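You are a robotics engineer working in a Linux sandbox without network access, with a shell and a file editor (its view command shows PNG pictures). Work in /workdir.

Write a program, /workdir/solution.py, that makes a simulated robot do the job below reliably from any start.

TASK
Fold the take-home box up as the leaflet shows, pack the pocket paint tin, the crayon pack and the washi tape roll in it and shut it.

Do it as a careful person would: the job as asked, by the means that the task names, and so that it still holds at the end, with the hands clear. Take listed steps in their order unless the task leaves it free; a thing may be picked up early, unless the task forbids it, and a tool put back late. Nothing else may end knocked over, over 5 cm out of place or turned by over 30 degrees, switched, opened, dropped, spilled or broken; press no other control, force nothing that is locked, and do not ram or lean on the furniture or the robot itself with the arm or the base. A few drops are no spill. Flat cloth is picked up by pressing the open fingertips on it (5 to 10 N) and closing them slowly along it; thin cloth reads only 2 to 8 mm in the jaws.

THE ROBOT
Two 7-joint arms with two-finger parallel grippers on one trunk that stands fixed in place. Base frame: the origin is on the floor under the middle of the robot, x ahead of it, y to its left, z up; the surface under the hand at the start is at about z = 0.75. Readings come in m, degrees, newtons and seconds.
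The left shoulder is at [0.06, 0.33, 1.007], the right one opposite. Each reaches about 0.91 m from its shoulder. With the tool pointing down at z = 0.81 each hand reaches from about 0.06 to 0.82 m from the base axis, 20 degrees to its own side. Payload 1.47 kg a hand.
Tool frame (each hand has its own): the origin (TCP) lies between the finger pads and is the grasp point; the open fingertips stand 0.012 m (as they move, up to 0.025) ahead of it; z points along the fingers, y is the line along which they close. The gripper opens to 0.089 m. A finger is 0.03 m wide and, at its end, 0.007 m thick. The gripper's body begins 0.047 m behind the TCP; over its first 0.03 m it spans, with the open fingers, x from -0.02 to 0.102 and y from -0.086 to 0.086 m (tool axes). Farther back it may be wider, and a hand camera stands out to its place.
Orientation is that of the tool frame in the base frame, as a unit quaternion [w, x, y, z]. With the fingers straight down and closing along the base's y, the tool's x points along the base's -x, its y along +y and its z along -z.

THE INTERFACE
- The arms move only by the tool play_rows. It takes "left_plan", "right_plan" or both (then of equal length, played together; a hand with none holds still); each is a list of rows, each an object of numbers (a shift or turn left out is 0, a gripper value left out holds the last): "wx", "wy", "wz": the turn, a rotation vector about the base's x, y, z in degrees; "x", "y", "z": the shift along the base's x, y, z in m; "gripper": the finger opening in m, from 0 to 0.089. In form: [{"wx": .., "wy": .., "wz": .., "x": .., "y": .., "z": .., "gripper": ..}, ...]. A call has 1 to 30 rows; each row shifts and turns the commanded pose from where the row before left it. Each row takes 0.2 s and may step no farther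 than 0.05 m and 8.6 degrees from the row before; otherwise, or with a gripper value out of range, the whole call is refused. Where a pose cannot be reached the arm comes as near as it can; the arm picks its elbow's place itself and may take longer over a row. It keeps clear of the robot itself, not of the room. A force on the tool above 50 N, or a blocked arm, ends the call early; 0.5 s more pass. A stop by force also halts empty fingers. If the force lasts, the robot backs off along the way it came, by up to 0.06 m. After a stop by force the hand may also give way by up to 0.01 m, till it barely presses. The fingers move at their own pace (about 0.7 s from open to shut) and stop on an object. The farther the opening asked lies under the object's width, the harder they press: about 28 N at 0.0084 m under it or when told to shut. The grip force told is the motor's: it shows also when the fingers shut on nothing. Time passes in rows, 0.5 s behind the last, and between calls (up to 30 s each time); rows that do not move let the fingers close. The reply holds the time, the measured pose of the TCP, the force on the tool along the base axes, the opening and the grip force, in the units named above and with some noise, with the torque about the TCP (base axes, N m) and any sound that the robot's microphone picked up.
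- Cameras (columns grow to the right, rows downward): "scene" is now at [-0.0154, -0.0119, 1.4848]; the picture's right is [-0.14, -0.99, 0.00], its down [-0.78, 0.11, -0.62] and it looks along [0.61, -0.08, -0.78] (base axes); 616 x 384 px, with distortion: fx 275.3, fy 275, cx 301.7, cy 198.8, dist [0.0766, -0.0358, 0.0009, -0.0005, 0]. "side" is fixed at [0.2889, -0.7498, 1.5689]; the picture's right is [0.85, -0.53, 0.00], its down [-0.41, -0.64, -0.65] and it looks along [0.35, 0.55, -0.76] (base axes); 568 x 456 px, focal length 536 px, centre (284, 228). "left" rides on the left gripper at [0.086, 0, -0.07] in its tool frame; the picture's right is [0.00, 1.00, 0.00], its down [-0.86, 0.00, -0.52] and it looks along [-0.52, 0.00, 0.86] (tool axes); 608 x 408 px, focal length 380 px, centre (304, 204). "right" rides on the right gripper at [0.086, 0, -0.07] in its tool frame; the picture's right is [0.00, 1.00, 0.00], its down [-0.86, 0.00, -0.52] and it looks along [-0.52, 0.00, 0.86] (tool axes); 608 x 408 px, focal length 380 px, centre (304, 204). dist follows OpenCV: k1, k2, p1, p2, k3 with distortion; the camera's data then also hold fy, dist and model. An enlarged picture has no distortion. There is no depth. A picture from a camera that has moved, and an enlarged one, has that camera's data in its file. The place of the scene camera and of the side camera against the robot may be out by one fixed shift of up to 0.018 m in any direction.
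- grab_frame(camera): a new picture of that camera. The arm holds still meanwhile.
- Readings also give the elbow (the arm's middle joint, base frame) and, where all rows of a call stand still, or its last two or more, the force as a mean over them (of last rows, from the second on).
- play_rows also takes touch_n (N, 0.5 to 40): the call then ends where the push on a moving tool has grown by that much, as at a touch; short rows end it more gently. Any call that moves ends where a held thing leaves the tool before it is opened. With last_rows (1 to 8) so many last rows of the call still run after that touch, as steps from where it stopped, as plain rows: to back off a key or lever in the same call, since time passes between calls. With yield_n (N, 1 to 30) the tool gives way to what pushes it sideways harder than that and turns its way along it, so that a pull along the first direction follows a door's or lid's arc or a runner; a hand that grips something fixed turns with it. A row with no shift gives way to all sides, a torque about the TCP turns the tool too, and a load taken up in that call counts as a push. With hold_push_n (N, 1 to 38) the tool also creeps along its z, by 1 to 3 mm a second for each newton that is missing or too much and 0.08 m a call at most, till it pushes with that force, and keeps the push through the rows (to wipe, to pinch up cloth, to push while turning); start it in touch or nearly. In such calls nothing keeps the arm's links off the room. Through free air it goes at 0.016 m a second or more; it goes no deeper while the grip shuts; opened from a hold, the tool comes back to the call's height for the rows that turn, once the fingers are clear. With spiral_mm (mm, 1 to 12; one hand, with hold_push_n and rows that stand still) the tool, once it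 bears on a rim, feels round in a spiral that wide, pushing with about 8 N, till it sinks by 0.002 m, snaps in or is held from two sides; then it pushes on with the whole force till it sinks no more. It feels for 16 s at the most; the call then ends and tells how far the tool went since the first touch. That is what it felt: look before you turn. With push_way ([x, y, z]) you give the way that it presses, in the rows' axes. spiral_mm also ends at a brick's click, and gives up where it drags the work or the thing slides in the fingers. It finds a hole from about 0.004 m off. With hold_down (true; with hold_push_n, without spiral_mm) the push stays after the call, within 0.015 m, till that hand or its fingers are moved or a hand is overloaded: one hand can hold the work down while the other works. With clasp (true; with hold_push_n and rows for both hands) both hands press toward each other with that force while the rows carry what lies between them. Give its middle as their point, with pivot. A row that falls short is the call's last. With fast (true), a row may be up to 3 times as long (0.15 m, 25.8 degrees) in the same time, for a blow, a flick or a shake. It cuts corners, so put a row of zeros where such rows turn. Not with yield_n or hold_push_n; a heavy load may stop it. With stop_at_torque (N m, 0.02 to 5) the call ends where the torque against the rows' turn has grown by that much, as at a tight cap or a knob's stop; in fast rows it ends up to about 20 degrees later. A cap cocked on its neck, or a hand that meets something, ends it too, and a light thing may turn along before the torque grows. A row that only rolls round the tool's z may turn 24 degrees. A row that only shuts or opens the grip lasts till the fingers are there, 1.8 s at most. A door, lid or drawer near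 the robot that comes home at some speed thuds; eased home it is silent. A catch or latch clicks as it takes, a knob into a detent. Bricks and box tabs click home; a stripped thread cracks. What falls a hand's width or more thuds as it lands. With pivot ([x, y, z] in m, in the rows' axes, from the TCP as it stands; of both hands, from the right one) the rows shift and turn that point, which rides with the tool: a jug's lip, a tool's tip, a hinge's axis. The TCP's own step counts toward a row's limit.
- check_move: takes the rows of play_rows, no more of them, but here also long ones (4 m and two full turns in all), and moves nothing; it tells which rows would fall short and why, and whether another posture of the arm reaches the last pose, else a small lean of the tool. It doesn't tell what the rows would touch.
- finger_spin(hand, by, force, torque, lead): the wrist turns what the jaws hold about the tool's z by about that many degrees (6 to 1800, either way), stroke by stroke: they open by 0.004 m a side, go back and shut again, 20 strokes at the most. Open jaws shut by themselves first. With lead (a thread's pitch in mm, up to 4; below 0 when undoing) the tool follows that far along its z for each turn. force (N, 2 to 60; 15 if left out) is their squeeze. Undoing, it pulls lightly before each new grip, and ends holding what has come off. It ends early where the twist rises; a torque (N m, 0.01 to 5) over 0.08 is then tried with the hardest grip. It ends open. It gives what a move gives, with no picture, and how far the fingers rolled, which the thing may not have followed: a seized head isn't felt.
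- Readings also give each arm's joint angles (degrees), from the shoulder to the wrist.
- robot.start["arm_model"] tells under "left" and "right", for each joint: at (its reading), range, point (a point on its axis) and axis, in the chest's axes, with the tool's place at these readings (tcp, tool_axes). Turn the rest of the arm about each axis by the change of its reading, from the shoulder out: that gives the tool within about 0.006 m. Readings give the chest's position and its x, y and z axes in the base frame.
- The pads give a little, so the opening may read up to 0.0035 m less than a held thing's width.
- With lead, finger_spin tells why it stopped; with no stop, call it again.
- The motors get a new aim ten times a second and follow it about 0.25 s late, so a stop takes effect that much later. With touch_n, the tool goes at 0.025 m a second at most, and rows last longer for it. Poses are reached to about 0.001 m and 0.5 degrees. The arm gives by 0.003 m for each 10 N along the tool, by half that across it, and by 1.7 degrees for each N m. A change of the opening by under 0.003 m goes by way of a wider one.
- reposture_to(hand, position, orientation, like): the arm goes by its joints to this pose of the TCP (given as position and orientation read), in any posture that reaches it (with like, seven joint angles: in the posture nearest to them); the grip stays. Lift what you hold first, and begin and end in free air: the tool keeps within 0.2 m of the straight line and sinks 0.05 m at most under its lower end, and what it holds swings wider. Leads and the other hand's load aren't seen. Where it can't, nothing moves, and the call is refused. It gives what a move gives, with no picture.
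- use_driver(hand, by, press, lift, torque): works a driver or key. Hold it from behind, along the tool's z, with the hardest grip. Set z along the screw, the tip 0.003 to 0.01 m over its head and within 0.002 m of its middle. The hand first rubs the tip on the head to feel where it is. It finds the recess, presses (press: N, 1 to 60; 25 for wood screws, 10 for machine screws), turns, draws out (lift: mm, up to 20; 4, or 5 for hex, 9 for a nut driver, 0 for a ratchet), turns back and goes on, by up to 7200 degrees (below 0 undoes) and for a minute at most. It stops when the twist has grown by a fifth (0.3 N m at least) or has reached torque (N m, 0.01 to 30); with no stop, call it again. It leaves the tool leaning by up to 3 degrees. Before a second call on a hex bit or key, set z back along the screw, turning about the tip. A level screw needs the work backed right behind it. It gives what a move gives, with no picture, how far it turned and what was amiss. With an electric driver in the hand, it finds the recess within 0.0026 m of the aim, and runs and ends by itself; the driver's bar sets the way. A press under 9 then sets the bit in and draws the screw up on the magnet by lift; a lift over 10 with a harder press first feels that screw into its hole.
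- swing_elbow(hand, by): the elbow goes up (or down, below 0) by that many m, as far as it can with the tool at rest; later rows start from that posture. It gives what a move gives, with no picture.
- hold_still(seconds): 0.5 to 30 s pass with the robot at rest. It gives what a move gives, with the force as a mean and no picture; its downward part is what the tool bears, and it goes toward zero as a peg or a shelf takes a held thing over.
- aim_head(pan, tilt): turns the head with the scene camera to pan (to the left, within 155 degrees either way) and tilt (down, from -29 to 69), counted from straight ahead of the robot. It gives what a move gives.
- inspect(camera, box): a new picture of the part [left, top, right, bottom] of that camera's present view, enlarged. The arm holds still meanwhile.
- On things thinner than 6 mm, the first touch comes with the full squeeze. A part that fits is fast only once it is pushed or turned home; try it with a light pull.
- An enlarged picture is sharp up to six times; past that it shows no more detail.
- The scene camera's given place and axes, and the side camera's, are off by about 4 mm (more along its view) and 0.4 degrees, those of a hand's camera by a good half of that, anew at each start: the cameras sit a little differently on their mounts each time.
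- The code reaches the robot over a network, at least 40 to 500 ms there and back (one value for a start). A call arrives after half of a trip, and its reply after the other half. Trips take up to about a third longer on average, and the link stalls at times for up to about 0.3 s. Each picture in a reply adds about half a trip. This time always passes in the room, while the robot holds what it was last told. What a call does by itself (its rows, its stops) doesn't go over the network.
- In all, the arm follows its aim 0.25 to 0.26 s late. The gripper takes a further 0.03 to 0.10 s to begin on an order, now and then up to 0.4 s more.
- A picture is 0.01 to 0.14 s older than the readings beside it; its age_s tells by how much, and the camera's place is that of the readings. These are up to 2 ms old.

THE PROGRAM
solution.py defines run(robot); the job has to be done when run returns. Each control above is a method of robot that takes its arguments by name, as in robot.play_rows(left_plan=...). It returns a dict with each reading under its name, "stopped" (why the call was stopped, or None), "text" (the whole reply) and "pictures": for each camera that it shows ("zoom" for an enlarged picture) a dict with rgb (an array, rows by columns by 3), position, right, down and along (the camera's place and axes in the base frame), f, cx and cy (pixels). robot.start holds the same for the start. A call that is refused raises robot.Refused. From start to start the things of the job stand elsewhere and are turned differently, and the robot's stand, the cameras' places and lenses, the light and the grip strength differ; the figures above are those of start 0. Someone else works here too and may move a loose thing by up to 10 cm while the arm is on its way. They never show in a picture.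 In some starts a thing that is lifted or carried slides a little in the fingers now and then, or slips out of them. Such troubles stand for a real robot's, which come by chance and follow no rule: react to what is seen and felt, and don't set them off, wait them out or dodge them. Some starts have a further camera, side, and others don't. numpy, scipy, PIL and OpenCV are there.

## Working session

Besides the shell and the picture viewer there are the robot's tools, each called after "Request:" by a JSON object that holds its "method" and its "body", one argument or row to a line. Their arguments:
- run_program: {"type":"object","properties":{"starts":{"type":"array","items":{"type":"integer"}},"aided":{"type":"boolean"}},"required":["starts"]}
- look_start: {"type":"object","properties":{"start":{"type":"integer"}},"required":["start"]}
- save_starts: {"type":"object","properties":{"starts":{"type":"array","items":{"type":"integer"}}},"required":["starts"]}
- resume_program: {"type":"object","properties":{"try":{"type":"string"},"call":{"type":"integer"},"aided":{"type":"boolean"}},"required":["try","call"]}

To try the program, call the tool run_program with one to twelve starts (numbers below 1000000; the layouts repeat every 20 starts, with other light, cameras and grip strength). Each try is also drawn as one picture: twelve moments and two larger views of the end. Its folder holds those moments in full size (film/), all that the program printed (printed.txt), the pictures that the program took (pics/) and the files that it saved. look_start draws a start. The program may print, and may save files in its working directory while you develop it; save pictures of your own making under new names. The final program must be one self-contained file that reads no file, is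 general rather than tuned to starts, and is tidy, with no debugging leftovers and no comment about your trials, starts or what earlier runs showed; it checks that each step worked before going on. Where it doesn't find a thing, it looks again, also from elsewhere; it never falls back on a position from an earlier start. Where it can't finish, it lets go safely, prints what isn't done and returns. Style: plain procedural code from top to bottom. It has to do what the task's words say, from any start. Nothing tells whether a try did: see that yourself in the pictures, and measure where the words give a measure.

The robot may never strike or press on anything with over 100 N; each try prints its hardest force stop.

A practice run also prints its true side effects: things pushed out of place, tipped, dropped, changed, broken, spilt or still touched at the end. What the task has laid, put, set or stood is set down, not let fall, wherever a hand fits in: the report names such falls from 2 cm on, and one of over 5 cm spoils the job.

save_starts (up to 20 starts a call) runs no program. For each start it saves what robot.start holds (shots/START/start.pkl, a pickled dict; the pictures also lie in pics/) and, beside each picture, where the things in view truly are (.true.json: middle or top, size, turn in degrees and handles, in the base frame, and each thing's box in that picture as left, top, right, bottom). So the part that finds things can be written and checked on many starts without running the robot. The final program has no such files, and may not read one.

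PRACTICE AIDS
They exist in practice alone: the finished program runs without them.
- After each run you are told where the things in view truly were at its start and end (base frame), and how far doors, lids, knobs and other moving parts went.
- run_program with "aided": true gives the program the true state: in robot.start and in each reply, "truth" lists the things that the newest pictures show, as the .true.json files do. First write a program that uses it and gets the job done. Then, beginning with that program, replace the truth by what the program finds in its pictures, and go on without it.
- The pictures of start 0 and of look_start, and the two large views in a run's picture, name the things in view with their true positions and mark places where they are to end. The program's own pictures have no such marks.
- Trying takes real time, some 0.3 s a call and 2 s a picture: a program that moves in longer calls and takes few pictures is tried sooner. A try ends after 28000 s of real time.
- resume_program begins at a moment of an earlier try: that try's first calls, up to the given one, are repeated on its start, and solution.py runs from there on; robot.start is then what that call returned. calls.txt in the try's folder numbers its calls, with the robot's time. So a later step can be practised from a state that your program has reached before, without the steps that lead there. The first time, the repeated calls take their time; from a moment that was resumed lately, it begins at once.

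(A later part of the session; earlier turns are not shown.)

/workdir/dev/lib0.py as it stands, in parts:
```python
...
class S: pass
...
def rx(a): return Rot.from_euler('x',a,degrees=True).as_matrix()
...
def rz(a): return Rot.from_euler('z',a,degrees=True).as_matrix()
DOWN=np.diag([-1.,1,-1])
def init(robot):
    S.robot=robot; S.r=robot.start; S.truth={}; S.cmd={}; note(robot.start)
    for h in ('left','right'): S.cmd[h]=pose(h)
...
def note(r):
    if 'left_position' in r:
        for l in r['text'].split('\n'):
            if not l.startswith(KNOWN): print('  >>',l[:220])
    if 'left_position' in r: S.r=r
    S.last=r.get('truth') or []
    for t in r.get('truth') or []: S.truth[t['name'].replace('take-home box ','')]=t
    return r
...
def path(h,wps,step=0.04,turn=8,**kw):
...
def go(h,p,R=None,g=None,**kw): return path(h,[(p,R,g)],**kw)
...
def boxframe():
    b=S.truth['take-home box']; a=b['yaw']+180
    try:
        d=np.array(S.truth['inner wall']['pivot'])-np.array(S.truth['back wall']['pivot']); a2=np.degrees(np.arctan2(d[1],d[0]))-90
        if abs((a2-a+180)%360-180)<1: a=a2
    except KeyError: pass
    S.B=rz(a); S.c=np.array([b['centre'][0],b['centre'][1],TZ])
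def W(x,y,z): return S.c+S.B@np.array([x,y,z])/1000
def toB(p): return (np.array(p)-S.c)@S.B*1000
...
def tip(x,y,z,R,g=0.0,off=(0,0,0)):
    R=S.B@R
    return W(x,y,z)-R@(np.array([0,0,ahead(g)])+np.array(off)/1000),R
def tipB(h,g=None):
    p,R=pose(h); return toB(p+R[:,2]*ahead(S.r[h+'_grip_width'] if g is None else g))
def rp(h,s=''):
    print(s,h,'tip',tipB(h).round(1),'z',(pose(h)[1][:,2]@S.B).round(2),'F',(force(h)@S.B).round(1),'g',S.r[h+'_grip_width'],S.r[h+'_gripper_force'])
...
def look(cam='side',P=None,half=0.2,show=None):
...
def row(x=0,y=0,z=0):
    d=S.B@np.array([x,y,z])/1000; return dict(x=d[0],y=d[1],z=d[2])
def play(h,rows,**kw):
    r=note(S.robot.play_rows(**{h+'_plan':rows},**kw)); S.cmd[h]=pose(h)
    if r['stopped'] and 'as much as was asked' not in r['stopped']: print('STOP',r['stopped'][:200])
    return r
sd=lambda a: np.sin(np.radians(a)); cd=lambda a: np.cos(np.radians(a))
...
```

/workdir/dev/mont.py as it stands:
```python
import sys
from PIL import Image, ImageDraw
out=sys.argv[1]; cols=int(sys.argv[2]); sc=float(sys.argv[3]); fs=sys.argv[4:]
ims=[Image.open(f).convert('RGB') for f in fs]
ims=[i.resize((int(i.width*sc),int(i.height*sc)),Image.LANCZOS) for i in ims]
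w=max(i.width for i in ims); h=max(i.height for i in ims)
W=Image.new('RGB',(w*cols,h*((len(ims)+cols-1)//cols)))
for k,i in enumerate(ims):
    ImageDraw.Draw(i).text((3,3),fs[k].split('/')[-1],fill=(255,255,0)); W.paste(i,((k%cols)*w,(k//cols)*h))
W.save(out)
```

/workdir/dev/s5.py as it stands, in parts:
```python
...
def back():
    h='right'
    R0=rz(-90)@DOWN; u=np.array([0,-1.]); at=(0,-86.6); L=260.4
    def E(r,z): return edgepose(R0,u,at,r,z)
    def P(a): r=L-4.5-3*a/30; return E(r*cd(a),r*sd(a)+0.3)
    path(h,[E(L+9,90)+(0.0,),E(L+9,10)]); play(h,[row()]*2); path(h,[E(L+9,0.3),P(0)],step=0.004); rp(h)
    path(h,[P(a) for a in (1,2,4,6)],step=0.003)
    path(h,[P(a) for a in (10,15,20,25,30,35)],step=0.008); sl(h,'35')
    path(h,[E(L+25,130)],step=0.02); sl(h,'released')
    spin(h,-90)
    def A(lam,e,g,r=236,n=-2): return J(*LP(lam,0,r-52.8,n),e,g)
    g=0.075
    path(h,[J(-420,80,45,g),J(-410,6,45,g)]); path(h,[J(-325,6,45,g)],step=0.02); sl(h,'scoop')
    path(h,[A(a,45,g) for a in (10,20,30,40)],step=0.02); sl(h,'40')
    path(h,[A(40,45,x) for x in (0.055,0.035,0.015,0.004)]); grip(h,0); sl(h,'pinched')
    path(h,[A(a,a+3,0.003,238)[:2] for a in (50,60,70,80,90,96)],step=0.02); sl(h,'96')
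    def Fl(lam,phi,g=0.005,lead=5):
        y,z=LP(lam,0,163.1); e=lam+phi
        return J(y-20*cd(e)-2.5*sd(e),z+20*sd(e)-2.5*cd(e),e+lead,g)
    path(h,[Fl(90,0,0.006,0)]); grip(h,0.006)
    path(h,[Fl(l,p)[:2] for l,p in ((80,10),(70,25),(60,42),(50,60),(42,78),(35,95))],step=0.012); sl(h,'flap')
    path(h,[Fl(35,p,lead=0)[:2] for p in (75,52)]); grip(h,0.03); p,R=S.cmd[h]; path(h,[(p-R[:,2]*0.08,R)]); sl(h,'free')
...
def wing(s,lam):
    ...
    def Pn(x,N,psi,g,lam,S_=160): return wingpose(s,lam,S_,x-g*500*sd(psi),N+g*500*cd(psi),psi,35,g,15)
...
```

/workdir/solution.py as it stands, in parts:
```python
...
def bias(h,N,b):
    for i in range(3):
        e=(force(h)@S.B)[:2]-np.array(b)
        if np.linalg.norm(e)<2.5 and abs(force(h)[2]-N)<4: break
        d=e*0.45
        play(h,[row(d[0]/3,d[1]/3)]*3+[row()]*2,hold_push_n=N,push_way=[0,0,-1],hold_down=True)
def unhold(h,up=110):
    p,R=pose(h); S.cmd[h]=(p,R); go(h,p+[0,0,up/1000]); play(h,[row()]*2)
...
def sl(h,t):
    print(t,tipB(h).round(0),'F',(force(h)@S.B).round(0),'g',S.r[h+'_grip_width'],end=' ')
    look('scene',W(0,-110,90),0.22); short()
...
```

Request:
{"method": "resume_program", "body": {
  "try": "037_start17",
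  "call": 179,
  "aided": true
}}

```text
start 17: the program ran to its end; ended at 410 s after 80 calls; force stops 0; side effects: kit box is still touched; picture: runs/046_start17/film.png
truly, at the start (base frame, m): take-home box middle [0.426, -0.091, 0.751], turned -176.0 degrees; pocket paint tin middle [0.6, 0.184, 0.759], turned 176.0 degrees; take-home box inside top [0.426, -0.093, 0.753], turned -176.0 degrees; crayon pack middle [0.458, 0.234, 0.759], turned 96.0 degrees; washi tape roll middle [0.328, 0.152, 0.759], turned -96.0 degrees; take-home box left side middle [0.534, -0.083, 0.751], turned to -0.0 degrees (shut 90.0, open 0.0); take-home box back wall middle [0.434, -0.204, 0.751], turned to -0.0 degrees (shut 90.0, open 0.0); take-home box front wall middle [0.418, 0.022, 0.751], turned to -0.0 degrees (shut 90.0, open 0.0); take-home box right side middle [0.318, -0.098, 0.751], turned to -0.0 degrees (shut 90.0, open 0.0); take-home box left back ear middle [0.542, -0.196, 0.751], turned to 0.0 degrees (shut 90.0, open 0.0); take-home box left front ear middle [0.526, 0.029, 0.751], turned to -0.0 degrees (shut 90.0, open 0.0); take-home box wall top middle [0.416, 0.052, 0.751], turned to -0.0 degrees (shut 90.0, open 0.0); take-home box right back ear middle [0.326, -0.211, 0.751], turned to 0.0 degrees (shut 90.0, open 0.0); take-home box inner wall middle [0.414, 0.081, 0.751], turned to -0.0 degrees (shut 90.0, open 0.0); take-home box right front ear middle [0.311, 0.014, 0.751], turned to -0.0 degrees (shut 90.0, open 0.0); box leaflet middle [0.721, -0.187, 0.883], turned -88.0 degrees
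truly, at the end (base frame, m): take-home box middle [0.452, -0.088, 0.751], turned -165.0 degrees; pocket paint tin middle [0.6, 0.184, 0.759], turned 176.0 degrees; take-home box inside top [0.452, -0.09, 0.753], turned -165.0 degrees; crayon pack middle [0.458, 0.234, 0.759], turned 96.0 degrees; washi tape roll middle [0.328, 0.152, 0.759], turned -96.0 degrees; take-home box inner wall middle [0.431, -0.011, 0.778], turned to 86.1 degrees (shut 90.0, open 0.0); take-home box front wall middle [0.429, -0.004, 0.778], turned to 89.5 degrees (shut 90.0, open 0.0); take-home box wall top middle [0.43, -0.008, 0.804], turned to 93.1 degrees (shut 90.0, open 0.0); take-home box right front ear middle [0.38, -0.021, 0.778], turned to 89.6 degrees (shut 90.0, open 0.0); take-home box left front ear middle [0.48, 0.006, 0.778], turned to 89.6 degrees (shut 90.0, open 0.0); take-home box right side middle [0.373, -0.109, 0.778], turned to 90.8 degrees (shut 90.0, open 0.0); take-home box left side middle [0.53, -0.067, 0.778], turned to 90.7 degrees (shut 90.0, open 0.0); take-home box right back ear middle [0.423, -0.182, 0.778], turned to 90.3 degrees (shut 90.0, open 0.0); take-home box left back ear middle [0.523, -0.156, 0.778], turned to 88.7 degrees (shut 90.0, open 0.0); take-home box back wall middle [0.481, -0.196, 0.762], turned to 22.5 degrees (shut 90.0, open 0.0); take-home box right lid wing middle [0.422, -0.296, 0.837], turned to 74.2 degrees (shut 90.0, open 0.0)
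truly, parts that move: take-home box left side turns from 90 (shut) to 0 (open) degrees: -0 at the start, -0 to 158 on the way, 90.7 at the end; take-home box back wall turns from 90 (shut) to 0 (open) degrees: -0 at the start, -0 to 24.3 on the way, 22.5 at the end; take-home box front wall turns from 90 (shut) to 0 (open) degrees: -0 at the start, -0 to 91.8 on the way, 89.5 at the end; take-home box right side turns from 90 (shut) to 0 (open) degrees: -0 at the start, -0 to 158.6 on the way, 90.8 at the end; take-home box left back ear turns from 90 (shut) to 0 (open) degrees: 0 at the start, -64.5 to 163.5 on the way, 88.7 at the end; take-home box left front ear turns from 90 (shut) to 0 (open) degrees: -0 at the start, -64.6 to 152 on the way, 89.6 at the end; take-home box wall top turns from 90 (shut) to 0 (open) degrees: -0 at the start, -0 to 101.1 on the way, 93.1 at the end; take-home box right back ear turns from 90 (shut) to 0 (open) degrees: 0 at the start, -69.2 to 169.2 on the way, 90.3 at the end
86.0, 'front wall': 89.5, 'wall top': 93.2, 'right side': 90.9, 'left side': 90.8, 'right front ear': 89.6, 'left front ear': 89.6, 'right back ear': 90.5, 'left back ear': 88.8} [0.444, -0.088, 0.751] -169.0 0
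 right tip [  -1. -363.    1.] z [ 0.   -0.05 -1.  ] F [ 1.9 -9.6  0.1] g 0.0 16.3
35 [  -2. -310.  145.] F [ 0. -3.  1.] g 0.0  A=90 B=93 C=86 sF=91 sN=91 efF=90 efN=90 ebF=89 ebN=90 lid=34 fl=4 [0.444, -0.088, 0.751] -169.0 0
released [  -2. -387.  129.] F [ 0.  1. -1.] g 0.0  A=90 B=93 C=86 sF=91 sN=91 efF=90 efN=90 ebF=89 ebN=90 fl=1 [0.444, -0.088, 0.751] -169.0 0
scoop [  -1. -297.   32.] F [ 0. -0.  1.] g 0.0751  A=90 B=93 C=86 sF=91 sN=91 efF=90 efN=90 lid=8 fl=1 [0.444, -0.088, 0.751] -169.0 0
40 [  -2. -243.  178.] F [ 0. -0. -0.] g 0.0757  A=90 B=93 C=86 sF=91 sN=91 efF=90 efN=90 ebF=89 ebN=90 lid=32 fl=2 [0.444, -0.088, 0.751] -169.0 0
pinched [  -3. -268.  153.] F [ 1. -0.  0.] g 0.0027  A=90 B=93 C=86 sF=91 sN=91 efF=90 efN=90 ebF=89 ebN=90 lid=34 fl=-2 [0.444, -0.088, 0.751] -169.0 0
96 [ -3. -62. 237.] F [-1. -0.  1.] g 0.003  A=90 B=93 C=86 sF=91 sN=91 efF=90 efN=90 ebF=89 ebN=90 lid=33 fl=-4 [0.444, -0.088, 0.751] -169.0 0
flap [  -1. -250.  138.] F [-0.  3.  0.] g 0.0031  A=90 B=93 C=86 sF=91 sN=91 efF=90 efN=90 lid=12 fl=96 [0.445, -0.088, 0.751] -169.0 0
free [  -3. -273.  224.] F [-0. -0.  0.] g 0.0298  A=90 B=93 C=86 sF=91 sN=91 efF=90 efN=90 ebF=89 ebN=90 bk=24 fl=49 [0.445, -0.089, 0.751] -169.0 0
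around [-103. -219.   90.] F [1. 0. 1.] g 0.0699  A=90 B=93 C=86 sF=91 sN=91 efF=90 efN=90 ebN=90 lid=14 fl=49 [0.445, -0.089, 0.751] -169.0 0
forked [ -64. -178.  135.] F [-0. -1.  2.] g 0.0076  A=90 B=93 C=86 sF=91 sN=91 efF=90 efN=90 ebN=90 lid=18 wN=121 fl=36 [0.445, -0.089, 0.751] -169.0 0
free [-106. -229.  196.] F [-0. -0.  0.] g 0.03  A=90 B=93 C=86 sF=91 sN=91 efF=90 efN=90 ebF=89 ebN=90 wN=63 fl=38 [0.445, -0.089, 0.751] -169.0 0
wedge [ -98. -179.  120.] F [-0. -0.  0.] g 0.0378  A=90 B=93 C=86 sF=91 sN=91 efF=90 efN=90 ebN=90 lid=17 wN=63 fl=38 [0.445, -0.089, 0.751] -169.0 0
swept [ -63. -174.  125.] F [-5.  0. -1.] g 0.0298  A=90 B=93 C=86 sF=91 sN=91 efF=90 efN=90 ebN=90 lid=20 wN=115 fl=38 [0.45, -0.089, 0.751] -166.0 0
pinched [ -62. -182.  118.] F [-3. -2.  2.] g 0.0156  A=90 B=93 C=86 sF=91 sN=91 efF=90 efN=90 ebN=90 lid=20 wN=134 fl=38 [0.45, -0.088, 0.751] -166.0 0
rest [-159. -307.  172.] F [ 0.  0. -0.] g 0.04  A=90 B=93 C=86 sF=91 sN=91 efF=90 efN=90 ebF=89 ebN=90 bk=22 wN=74 [0.452, -0.088, 0.751] -165.0 0
```

```bash
cd /workdir; python3 dev/mont.py pics/m.png 2 1.0 $(ls runs/046_start17/pics/*zoom.png | tail -8 | sed -n '1p;3p;5p;6p;7p;8p'); tail -62 runs/046_start17/calls.txt | grep -v play_rows | tr '\n' ';'
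```

```text
199 306.8 s inspect;200 307.2 s inspect;203 314.9 s inspect;205 316.9 s inspect;208 320.4 s inspect;214 334.2 s grab_frame;215 334.7 s inspect;217 336.9 s inspect;221 343.7 s inspect;223 347.2 s inspect;226 350.4 s inspect;228 355.2 s inspect;232 363.0 s inspect;236 368.2 s inspect;238 371.9 s inspect;243 383.3 s inspect;247 389.6 s inspect;250 396.0 s inspect;252 399.8 s inspect;255 402.9 s inspect;259 409.1 s inspect;
```

View /workdir/pics/m.png

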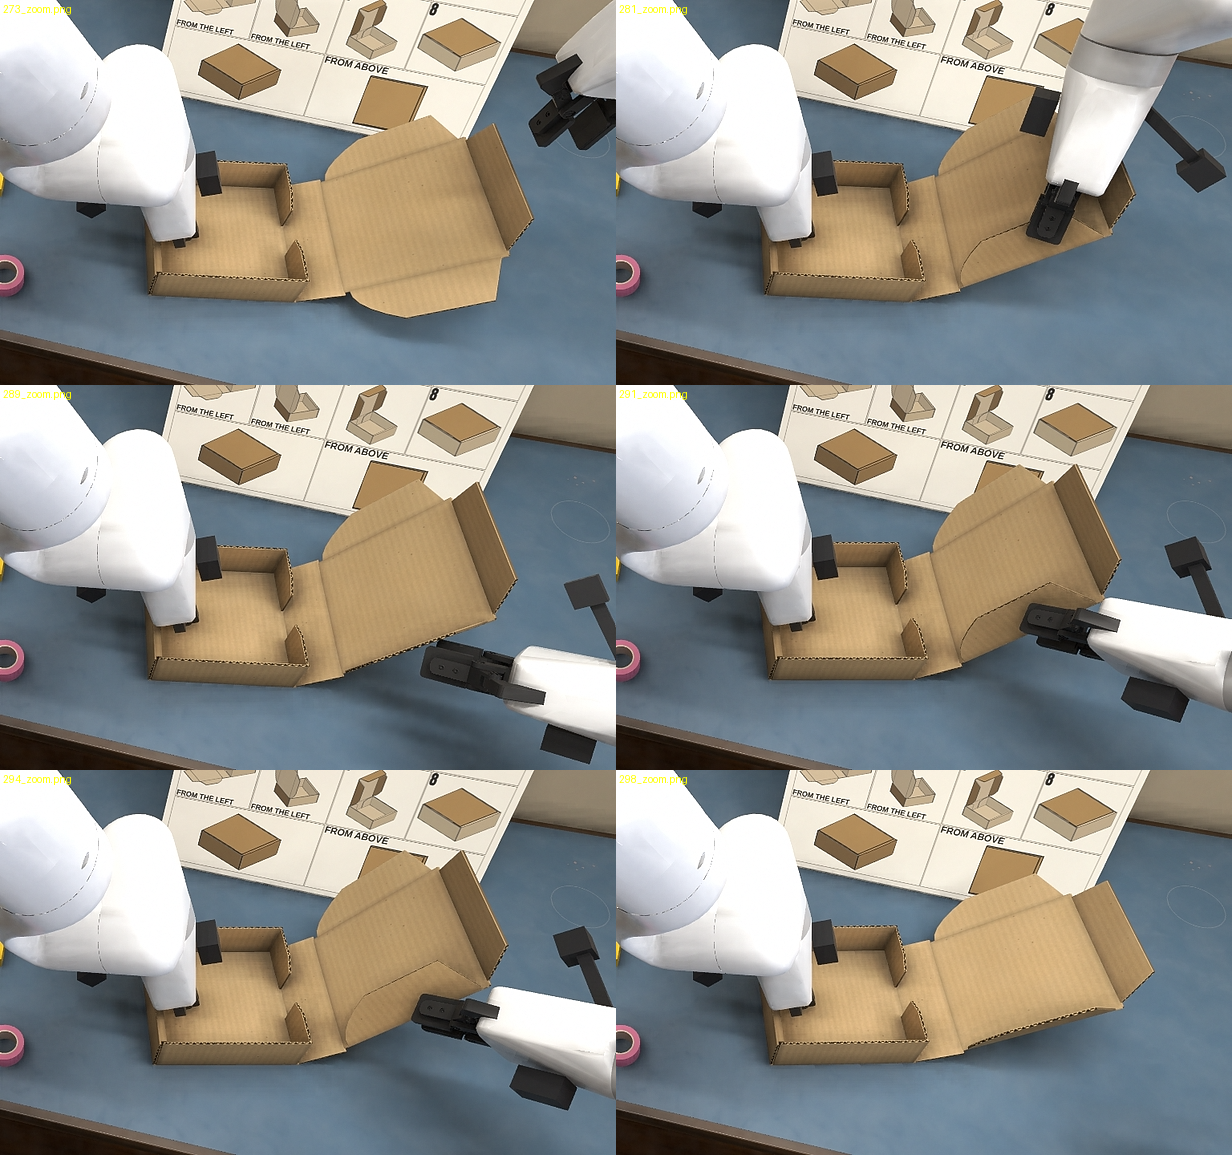

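```bash
cd /workdir; python3 - <<'EOF'
s=open('dev/s5.py').read()
s=s.replace("""    path(h,[A(a,a+3,0.003,238)[:2] for a in (50,60,70,80,90,96)],step=0.02); sl(h,'96')
""","""    r0=tipB(h); path(h,[A(40,43,0.003,252)[:2]],step=0.004,touch_n=5); r1=tipB(h); rr=np.hypot(r1[1]+86.6,r1[2]-1.5)+2; sl(h,'taut %.1f'%rr)
    path(h,[A(a,a+1,0.003,rr)[:2] for a in (50,60,70,80,87,92)],step=0.02); sl(h,'92')
""")
s=s.replace("y-20*cd(e)-2.5*sd(e),z+20*sd(e)-2.5*cd(e)","y-22*cd(e)-2.5*sd(e),z+22*sd(e)-2.5*cd(e)")
s=s.replace("Pn(-30,","Pn(-36,")
s+='''
def hold4(y=-20,N=34,g=0.058):
    h='left'; R=rx(-20)@rz(270)@DOWN
    path(h,[tip(0,y,130,R,g)+(g,),tip(0,y,16,R,g)]); go(h,*tip(0,y,-3,R,g),touch_n=3)
    play(h,[row()]*3,hold_push_n=N,push_way=[0,0,-1],hold_down=True); bias(h,N,(0,0)); rp(h,'hold')
def lamnow():
    look('scene',W(0,-110,90),0.22); p=toB(S.truth['lid']['centre']); return np.degrees(np.arctan2(p[2]-1.5,-86.6-p[1]))+S.truth['lid']['now']*0.08
'''
open('dev/s5.py','w').write(s)
EOF
cat > dev/t.py <<'EOF'
def run(robot):
    init(robot); note(robot.grab_frame(camera='scene')); boxframe()
    path('right',[tip(0,-250,150,rz(-90)@DOWN)+(0.0,)])
    unhold('left',130); hold4(); look(); boxframe()
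    back(); boxframe()
    for s in (-1,1):
        lam=lamnow(); boxframe(); print('lam',lam)
        wing(s,lam)
        path('right',[tip(0,-330,270,rx(35)@rz(180)@DOWN)])
EOF
cat dev/lib0.py dev/s[1-5].py dev/t.py > solution.py; sed -n 196,214p runs/046_start17/calls.txt | tr '\n' ';'
```

```text
196 303.3 s inspect;197 305.1 s play_rows;198 306.5 s play_rows;199 306.8 s inspect;200 307.2 s inspect;201 310.3 s play_rows;202 314.5 s play_rows;203 314.9 s inspect;204 316.6 s play_rows;205 316.9 s inspect;206 318.7 s play_rows;207 320.1 s play_rows;208 320.4 s inspect;209 323.3 s play_rows;210 324.5 s play_rows;211 326.7 s play_rows;212 329.5 s play_rows;213 333.9 s play_rows;214 334.2 s grab_frame;
```

Request:
{"method": "resume_program", "body": {
  "try": "046_start17",
  "call": 208,
  "aided": true
}}

```text
start 17: the program ran to its end; ended at 477 s after 92 calls; force stops 0; side effects: kit box is still touched; picture: runs/047_start17/film.png
truly, at the start (base frame, m): take-home box middle [0.426, -0.091, 0.751], turned -176.0 degrees; pocket paint tin middle [0.6, 0.184, 0.759], turned 176.0 degrees; take-home box inside top [0.426, -0.093, 0.753], turned -176.0 degrees; crayon pack middle [0.458, 0.234, 0.759], turned 96.0 degrees; washi tape roll middle [0.328, 0.152, 0.759], turned -96.0 degrees; take-home box left side middle [0.534, -0.083, 0.751], turned to -0.0 degrees (shut 90.0, open 0.0); take-home box back wall middle [0.434, -0.204, 0.751], turned to -0.0 degrees (shut 90.0, open 0.0); take-home box front wall middle [0.418, 0.022, 0.751], turned to -0.0 degrees (shut 90.0, open 0.0); take-home box right side middle [0.318, -0.098, 0.751], turned to -0.0 degrees (shut 90.0, open 0.0); take-home box left back ear middle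 [0.542, -0.196, 0.751], turned to 0.0 degrees (shut 90.0, open 0.0); take-home box left front ear middle [0.526, 0.029, 0.751], turned to -0.0 degrees (shut 90.0, open 0.0); take-home box wall top middle [0.416, 0.052, 0.751], turned to -0.0 degrees (shut 90.0, open 0.0); take-home box right back ear middle [0.326, -0.211, 0.751], turned to 0.0 degrees (shut 90.0, open 0.0); take-home box inner wall middle [0.414, 0.081, 0.751], turned to -0.0 degrees (shut 90.0, open 0.0); take-home box right front ear middle [0.311, 0.014, 0.751], turned to -0.0 degrees (shut 90.0, open 0.0); box leaflet middle [0.721, -0.187, 0.883], turned -88.0 degrees
truly, at the end (base frame, m): take-home box middle [0.432, -0.102, 0.751], turned -177.0 degrees; pocket paint tin middle [0.6, 0.184, 0.759], turned 176.0 degrees; take-home box inside top [0.432, -0.103, 0.753], turned -177.0 degrees; crayon pack middle [0.458, 0.234, 0.759], turned 96.0 degrees; washi tape roll middle [0.328, 0.152, 0.759], turned -96.0 degrees; take-home box left side middle [0.513, -0.097, 0.778], turned to 90.9 degrees (shut 90.0, open 0.0); take-home box inner wall middle [0.427, -0.022, 0.778], turned to 86.2 degrees (shut 90.0, open 0.0); take-home box front wall middle [0.427, -0.015, 0.778], turned to 89.5 degrees (shut 90.0, open 0.0); take-home box right side middle [0.351, -0.107, 0.778], turned to 90.2 degrees (shut 90.0, open 0.0); take-home box wall top middle [0.427, -0.018, 0.804], turned to 93.1 degrees (shut 90.0, open 0.0); take-home box left back ear middle [0.489, -0.182, 0.778], turned to 89.1 degrees (shut 90.0, open 0.0); take-home box right back ear middle [0.385, -0.188, 0.778], turned to 89.8 degrees (shut 90.0, open 0.0); take-home box back wall middle [0.439, -0.212, 0.762], turned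 to 23.5 degrees (shut 90.0, open 0.0); take-home box lid middle [0.445, -0.31, 0.807], turned to 1.5 degrees (shut 90.0, open 0.0); take-home box right lid wing middle [0.368, -0.309, 0.827], turned to 91.3 degrees (shut 90.0, open 0.0); take-home box left lid wing middle [0.542, -0.308, 0.809], turned to 0.0 degrees (shut 90.0, open 0.0)
truly, parts that move: take-home box left side turns from 90 (shut) to 0 (open) degrees: -0 at the start, -0 to 91.4 on the way, 90.9 at the end; take-home box back wall turns from 90 (shut) to 0 (open) degrees: -0 at the start, -0 to 78.7 on the way, 23.5 at the end; take-home box front wall turns from 90 (shut) to 0 (open) degrees: -0 at the start, -0 to 89.5 on the way, 89.5 at the end; take-home box right side turns from 90 (shut) to 0 (open) degrees: -0 at the start, -0 to 91.4 on the way, 90.2 at the end; take-home box left back ear turns from 90 (shut) to 0 (open) degrees: 0 at the start, 0 to 164.8 on the way, 89.1 at the end; take-home box left front ear turns from 90 (shut) to 0 (open) degrees: -0 at the start, -0 to -0 on the way, -0 at the end; take-home box wall top turns from 90 (shut) to 0 (open) degrees: -0 at the start, -0 to 93.8 on the way, 93.1 at the end; take-home box right back ear turns from 90 (shut) to 0 (open) degrees: 0 at the start, 0 to 168.3 on the way, 89.8 at the end
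90 ebF=90 ebN=90 bk=28 lid=11 wN=65 fl=40 [0.446, -0.089, 0.751] -168.0 0
wedge [ -94. -179.  119.] F [ 0. -0. -0.] g 0.038  A=90 B=93 C=86 sF=91 sN=90 ebF=90 ebN=90 bk=40 lid=13 wN=65 fl=40 [0.446, -0.089, 0.751] -168.0 0
swept [ -52. -175.  123.] F [-4.  1. -2.] g 0.0314  A=90 B=93 C=86 sF=91 sN=90 ebF=90 ebN=90 bk=41 lid=13 wN=143 fl=40 [0.446, -0.089, 0.751] -168.0 0
pinched [ -51. -183.  118.] F [ 1. -1.  1.] g 0.0134  A=90 B=93 C=86 sF=91 sN=90 ebF=90 ebN=90 bk=41 lid=12 wN=165 fl=40 [0.446, -0.089, 0.751] -168.0 0
STOP right stopped in row 5 (right hand): the held thing left the tool; the commanded pose is now the measured one
rest [-134. -271.  138.] F [-1. -2.  2.] g 0.0389  A=90 B=93 C=86 sF=91 sN=90 efN=90 ebF=89 ebN=90 bk=24 wN=91 fl=39 [0.433, -0.104, 0.751] -177.0 0
lam 23.11629592050629
  >> right hand out of reach, approached as far as the arm can: row 5 (row 5: the arm is stretched; short by 0.022 m and 4.0 degrees)
around [ 132. -338.  156.] F [-0.  0.  0.] g 0.0698  A=90 B=93 C=86 sF=91 sN=90 ebF=89 ebN=90 bk=24 lid=1 fl=39 [0.432, -0.102, 0.751] -176.0 0
  >> right hand out of reach, approached as far as the arm can: row 1 (row 1: the arm is stretched; short by 0.006 m and 0.0 degrees)
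forked [  92. -272.  231.] F [0. 0. 1.] g 0.0038  A=90 B=93 C=86 sF=91 sN=90 ebF=89 ebN=90 bk=24 lid=1 fl=39 [0.432, -0.102, 0.751] -177.0 0
free [ 133. -363.  258.] F [-0.  0. -0.] g 0.0298  A=90 B=93 C=86 sF=91 sN=90 ebF=89 ebN=90 bk=24 lid=1 wN=91 fl=39 [0.432, -0.102, 0.751] -177.0 0
  >> right hand out of reach, approached as far as the arm can: row 4 (row 4: the arm is stretched; short by 0.01 m and 6.0 degrees)
  >> right hand out of reach, approached as far as the arm can: row 2 (row 2: the arm is stretched; short by 0.008 m and 0.0 degrees)
wedge [ 146. -359.  255.] F [1. 0. 0.] g 0.0378  A=90 B=93 C=86 sF=91 sN=90 ebF=89 ebN=90 bk=24 lid=2 wN=91 fl=39 [0.432, -0.102, 0.751] -177.0 0
swept [ 112. -352.  263.] F [-1.  1. -1.] g 0.0302  A=90 B=93 C=86 sF=91 sN=90 ebF=89 ebN=90 bk=24 lid=2 wN=91 fl=39 [0.432, -0.102, 0.751] -177.0 0
pinched [ 112. -358.  256.] F [-1.  1.  0.] g 0.012  A=90 B=93 C=86 sF=91 sN=90 ebF=89 ebN=90 bk=24 lid=2 wN=91 fl=39 [0.432, -0.102, 0.751] -177.0 0
  >> right hand out of reach, approached as far as the arm can: row 2 (row 2: the arm is stretched; short by 0.013 m and 0.0 degrees)
rest [ 168. -394.  240.] F [ 1. -0. -0.] g 0.04  A=90 B=93 C=86 sF=91 sN=90 ebF=89 ebN=90 bk=24 lid=2 wN=91 [0.432, -0.102, 0.751] -177.0 0
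```

```bash
cd /workdir; head -16 runs/047_start17/printed.txt | sed 's/A=90 B=93 C=86 //; s/ef[FN]=90 //g' | cut -c1-200; tail -70 runs/047_start17/calls.txt | grep -v play_rows | tr '\n' ';'
```

```text
hold left tip [ -2.2 -20.8   7.2] z [ 0.01 -0.36 -0.93] F [-2.1  1.7 33.7] g 0.0645 13.3
 right tip [   0.1 -362.8    1.9] z [ 0.   -0.05 -1.  ] F [-1.6 -4.8  0.8] g 0.0 16.3
35 [  -1. -310.  149.] F [ 1. -2.  0.] g 0.0  sF=91 sN=90 ebF=90 ebN=90 bk=12 lid=28 fl=4 [0.444, -0.089, 0.751] -169.0 0
released [   0. -390.  132.] F [ 0. -0.  0.] g 0.0  sF=91 sN=90 ebF=90 ebN=90 lid=6 fl=1 [0.444, -0.089, 0.751] -169.0 0
scoop [  -1. -300.   36.] F [-0.  1. -1.] g 0.0749  sF=91 sN=90 ebF=90 ebN=90 lid=8 [0.444, -0.089, 0.751] -169.0 0
40 [  -2. -245.  180.] F [ 0. -1. -1.] g 0.075  sF=91 sN=90 ebF=90 ebN=90 bk=18 lid=28 fl=2 [0.444, -0.089, 0.751] -169.0 0
pinched [  -1. -269.  156.] F [ 0. -1. -1.] g 0.0032  sF=91 sN=90 ebF=90 ebN=90 bk=18 lid=29 [0.445, -0.089, 0.751] -168.0 0
STOP right stopped in row 5 (right hand): the held thing left the tool; the commanded pose is now the measured one
taut 250.9 [  -1. -277.  161.] F [-2. -2.  1.] g 0.0032  sF=91 sN=90 ebF=90 ebN=90 bk=20 lid=26 fl=1 [0.445, -0.089, 0.751] -168.0 0
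92 [ -1. -79. 253.] F [-3. -0. -6.] g 0.0032  sF=91 sN=90 ebF=90 ebN=90 bk=79 lid=17 fl=-1 [0.445, -0.089, 0.751] -168.0 0
flap [   1. -250.  142.] F [-1. -2.  1.] g 0.0056  sF=91 sN=90 ebF=90 ebN=90 bk=21 lid=18 fl=89 [0.445, -0.089, 0.751] -168.0 0
free [   1. -267.  229.] F [1. 0. 0.] g 0.0302  sF=91 sN=90 ebF=90 ebN=90 bk=26 lid=12 fl=45 [0.445, -0.089, 0.751] -168.0 0
lam 33.68167960607272
around [ -97. -219.   89.] F [-0.  1. -0.] g 0.0701  sF=91 sN=90 ebF=90 ebN=90 bk=26 lid=12 fl=45 [0.445, -0.089, 0.751] -168.0 0
forked [ -61. -178.  137.] F [-2. -0.  1.] g 0.0061  sF=91 sN=90 ebF=90 ebN=90 bk=38 lid=14 wN=123 fl=40 [0.446, -0.089, 0.751] -168.0 0
STOP right stopped in row 9 (right hand): the held thing left the tool; the commanded pose is now the measured one
233 360.4 s inspect;235 364.6 s inspect;238 372.4 s inspect;240 374.5 s inspect;242 379.0 s inspect;246 386.5 s inspect;250 391.6 s inspect;251 392.0 s inspect;253 395.7 s inspect;258 407.1 s inspect;262 413.1 s inspect;265 419.4 s inspect;267 423.3 s inspect;270 426.3 s inspect;274 431.7 s inspect;276 434.9 s inspect;278 437.4 s inspect;283 449.3 s inspect;287 457.0 s inspect;290 460.8 s inspect;292 464.7 s inspect;295 467.8 s inspect;299 473.6 s inspect;
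```

```bash
cd /workdir; ls; ls dev runs | head -100; cat dev/lib0.py
```

```text
dev
pics
runs
shots
solution.py
start0
dev:
e1.py
e2.py
e3.py
e4.py
e5.py
e6.py
e7.py
e8.py
fitc.py
ik.py
lib0.py
mont.py
rect.py
s1.py
s2.py
s3.py
s4.py
s5.py
t.py
top.py

runs:
002_start0
003_start3
004_start5
005_start18
006_start18
007_start18
008_start18
009_start18
010_start18
011_start18
012_start18
013_start18
014_start18
015_start7
016_start7
017_start13
018_start7
019_start17
020_start17
021_start17
022_start17
023_start17
023_start7
024_start17
025_start17
026_start17
027_start17
028_start17
029_start17
030_start17
031_start17
032_start17
033_start17
034_start17
035_start17
036_start17
037_start17
038_start17
039_start17
040_start17
041_start17
042_start17
043_start17
044_start17
045_start17
046_start17
047_start17
import numpy as np, time, json, pickle
from scipy.spatial.transform import Rotation as Rot
from PIL import Image
np.set_printoptions(precision=4, suppress=True, linewidth=200)
class S: pass
def q2R(q): return Rot.from_quat([q[1],q[2],q[3],q[0]]).as_matrix()
def R2q(R):
    q=Rot.from_matrix(R).as_quat(); return [float(q[3]),float(q[0]),float(q[1]),float(q[2])]
def rx(a): return Rot.from_euler('x',a,degrees=True).as_matrix()
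def ry(a): return Rot.from_euler('y',a,degrees=True).as_matrix()
def rz(a): return Rot.from_euler('z',a,degrees=True).as_matrix()
DOWN=np.diag([-1.,1,-1])
def init(robot):
    S.robot=robot; S.r=robot.start; S.truth={}; S.cmd={}; note(robot.start)
    for h in ('left','right'): S.cmd[h]=pose(h)
KNOWN=('t:','left_','right_','chest','head pan','left joints allow','right joints allow','taken','enlarged','stopped in','stops so far','1.','2.','3.','4.','5.','6.')
def note(r):
    if 'left_position' in r:
        for l in r['text'].split('\n'):
            if not l.startswith(KNOWN): print('  >>',l[:220])
    if 'left_position' in r: S.r=r
    S.last=r.get('truth') or []
    for t in r.get('truth') or []: S.truth[t['name'].replace('take-home box ','')]=t
    return r
def pose(h): return np.array(S.r[h+'_position']), q2R(S.r[h+'_orientation'])
def force(h): return np.array(S.r[h+'_contact_force'])
def rows_to(p0,R0,p1,R1,step=0.04,turn=8,n=None):
    w=Rot.from_matrix(R1@R0.T).as_rotvec(degrees=True); d=p1-p0
    n=n or max(1,int(np.ceil(max(np.linalg.norm(d)/step,np.linalg.norm(w)/turn))))
    return [dict(x=d[0]/n,y=d[1]/n,z=d[2]/n,wx=w[0]/n,wy=w[1]/n,wz=w[2]/n) for _ in range(n)]
def path(h,wps,step=0.04,turn=8,**kw):
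    p,R=S.cmd[h]; rows=[]
    for w in wps:
        p1=np.array(w[0],float); R1=R if len(w)<2 or w[1] is None else w[1]
        rs=rows_to(p,R,p1,R1,step,turn)
        if len(w)>2 and w[2] is not None: rs[0]['gripper']=w[2]
        rows+=rs; p,R=p1,R1
    for i in range(0,len(rows),30):
        r=note(S.robot.play_rows(**{h+'_plan':rows[i:i+30]},**kw))
        if r['stopped']:
            ('as much as was asked' in r['stopped']) or print('STOP',h,r['stopped'][:200]); S.cmd={k:pose(k) for k in S.cmd}; return r
    S.cmd[h]=(p,R)
    if not kw: logc(h)
    if 'hold_push_n' in kw or 'yield_n' in kw: S.cmd[h]=pose(h)
    return r
def go(h,p,R=None,g=None,**kw): return path(h,[(p,R,g)],**kw)
def grip(h,g): return note(S.robot.play_rows(**{h+'_plan':[dict(gripper=g)]}))
def rep(h,s=''):
    p,R=pose(h); print(s,h,'t',S.r['t'],'p',p,'err',(p-S.cmd[h][0])*1000,'F',force(h),'g',S.r[h+'_grip_width'])
TZ=0.75
def boxframe():
    b=S.truth['take-home box']; a=b['yaw']+180
    try:
        d=np.array(S.truth['inner wall']['pivot'])-np.array(S.truth['back wall']['pivot']); a2=np.degrees(np.arctan2(d[1],d[0]))-90
        if abs((a2-a+180)%360-180)<1: a=a2
    except KeyError: pass
    S.B=rz(a); S.c=np.array([b['centre'][0],b['centre'][1],TZ])
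def W(x,y,z): return S.c+S.B@np.array([x,y,z])/1000
def toB(p): return (np.array(p)-S.c)@S.B*1000
def ahead(g):
    y=0.035465-(0.0889-g)/2
    return 0.012+np.sqrt(0.055**2-y*y)-0.04204
def tip(x,y,z,R,g=0.0,off=(0,0,0)):
    R=S.B@R
    return W(x,y,z)-R@(np.array([0,0,ahead(g)])+np.array(off)/1000),R
def tipB(h,g=None):
    p,R=pose(h); return toB(p+R[:,2]*ahead(S.r[h+'_grip_width'] if g is None else g))
def rp(h,s=''):
    print(s,h,'tip',tipB(h).round(1),'z',(pose(h)[1][:,2]@S.B).round(2),'F',(force(h)@S.B).round(1),'g',S.r[h+'_grip_width'],S.r[h+'_gripper_force'])
CAMS={}
def look(cam='side',P=None,half=0.2,show=None):
    if P is None: P=W(0,-20,20)
    d=CAMS.get(cam) or (S.robot.start.get('pictures') or {}).get(cam) if cam in ('side','scene') else None
    if d is None: d=CAMS[cam]=note(S.robot.grab_frame(camera=cam))['pictures'][cam]
    v=np.array(P)-d['position']
    z=v@d['along']; u=d['cx']+d['f']*(v@d['right'])/z; w=d['cy']+d['f']*(v@d['down'])/z; s=half*d['f']/z
    H,Wd=d['rgb'].shape[:2]; k=Wd/H
    r=note(S.robot.inspect(camera=cam,box=[max(0,int(u-s*k)),max(0,int(w-s)),min(Wd,int(u+s*k)),min(H,int(w+s))]))
    return r
def angles(s=''):
    print(s,{n:t['now'] for n,t in S.truth.items() if 'now' in t and abs(t['now'])>0.5},S.truth['take-home box']['centre'],S.truth['take-home box']['yaw'],S.truth['take-home box']['tilt'])
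def vB(*v): return [float(x) for x in S.B@np.array(v,float)]
def row(x=0,y=0,z=0):
    d=S.B@np.array([x,y,z])/1000; return dict(x=d[0],y=d[1],z=d[2])
def play(h,rows,**kw):
    r=note(S.robot.play_rows(**{h+'_plan':rows},**kw)); S.cmd[h]=pose(h)
    if r['stopped'] and 'as much as was asked' not in r['stopped']: print('STOP',r['stopped'][:200])
    return r
sd=lambda a: np.sin(np.radians(a)); cd=lambda a: np.cos(np.radians(a))

def camto(h,pos,target,roll=0):
    a=np.array(target)-np.array(pos); a/=np.linalg.norm(a)
    r=np.cross(a,[0,0,1.]); r/=np.linalg.norm(r); d=np.cross(a,r)
    C=np.stack([r,d,a],1)@rz(roll)
    T=np.array([[0,1,0],[-0.8554,0,-0.518],[-0.518,0,0.8554]]).T
    R=C@np.linalg.inv(T); R=Rot.from_matrix(R).as_matrix()
    return np.array(pos)-R@np.array([0.086,0,-0.07]),R
def path2(wps,step=0.04,turn=8,**kw):
    cur={h:S.cmd[h] for h in S.cmd}; rows={h:[] for h in S.cmd}
    for w in wps:
        n=max(len(rows_to(*cur[h],w[h][0],w[h][1],step,turn)) for h in w)
        for h in cur:
            t=w.get(h,cur[h]); rs=rows_to(*cur[h],t[0],t[1],n=n)
            if len(t)>2: rs[0]['gripper']=t[2]
            rows[h]+=rs; cur[h]=t[:2]
    for i in range(0,len(rows['left']),30):
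        r=note(S.robot.play_rows(left_plan=rows['left'][i:i+30],right_plan=rows['right'][i:i+30],**kw))
        if r['stopped']:
            ('as much as was asked' in r['stopped']) or print('STOP',r['stopped'][:200]); S.cmd={h:pose(h) for h in cur}; return r
    S.cmd=cur
    if not kw: logc('left'); logc('right')
    return r
def go2(l,r,**kw): return path2([{'left':l,'right':r}],**kw)

def logc(h):
    with open('comp.jsonl','a') as f:
        f.write(json.dumps(dict(h=h,q=list(S.r[h+'_joint angles']),cp=S.cmd[h][0].tolist(),cR=S.cmd[h][1].tolist(),p=pose(h)[0].tolist(),R=pose(h)[1].tolist(),F=force(h).tolist(),T=list(S.r[h+'_wrist_torque'])))+'\n')

def spin(h,a):
    n=int(np.ceil(abs(a)/22)); p,R=S.cmd[h]
    note(S.robot.play_rows(**{h+'_plan':[dict(zip(('wx','wy','wz'),-R[:,2]*a/n))]*n})); S.cmd[h]=(p,R@rz(-a))
KJ=np.array([550,780,1200,2000,260,220,70.])
def comp(h):
    m=S.robot.start['arm_model'][h]; q=S.r[h+'_joint angles']; Pn=np.array(m['point']); A=np.array(m['axis']); t=np.array(m['tcp'])+0.024*np.array(m['tool_axes'])[2]
    for j in range(7):
        R=Rot.from_rotvec(A[j]*np.radians(q[j]-m['at'][j])).as_matrix()
        t=Pn[j]+R@(t-Pn[j]); Pn[j+1:]=Pn[j]+(Pn[j+1:]-Pn[j])@R.T; A[j+1:]=A[j+1:]@R.T
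    J=np.cross(A,t-Pn).T
    return S.B.T@(J/KJ@J.T)@S.B*1000
```

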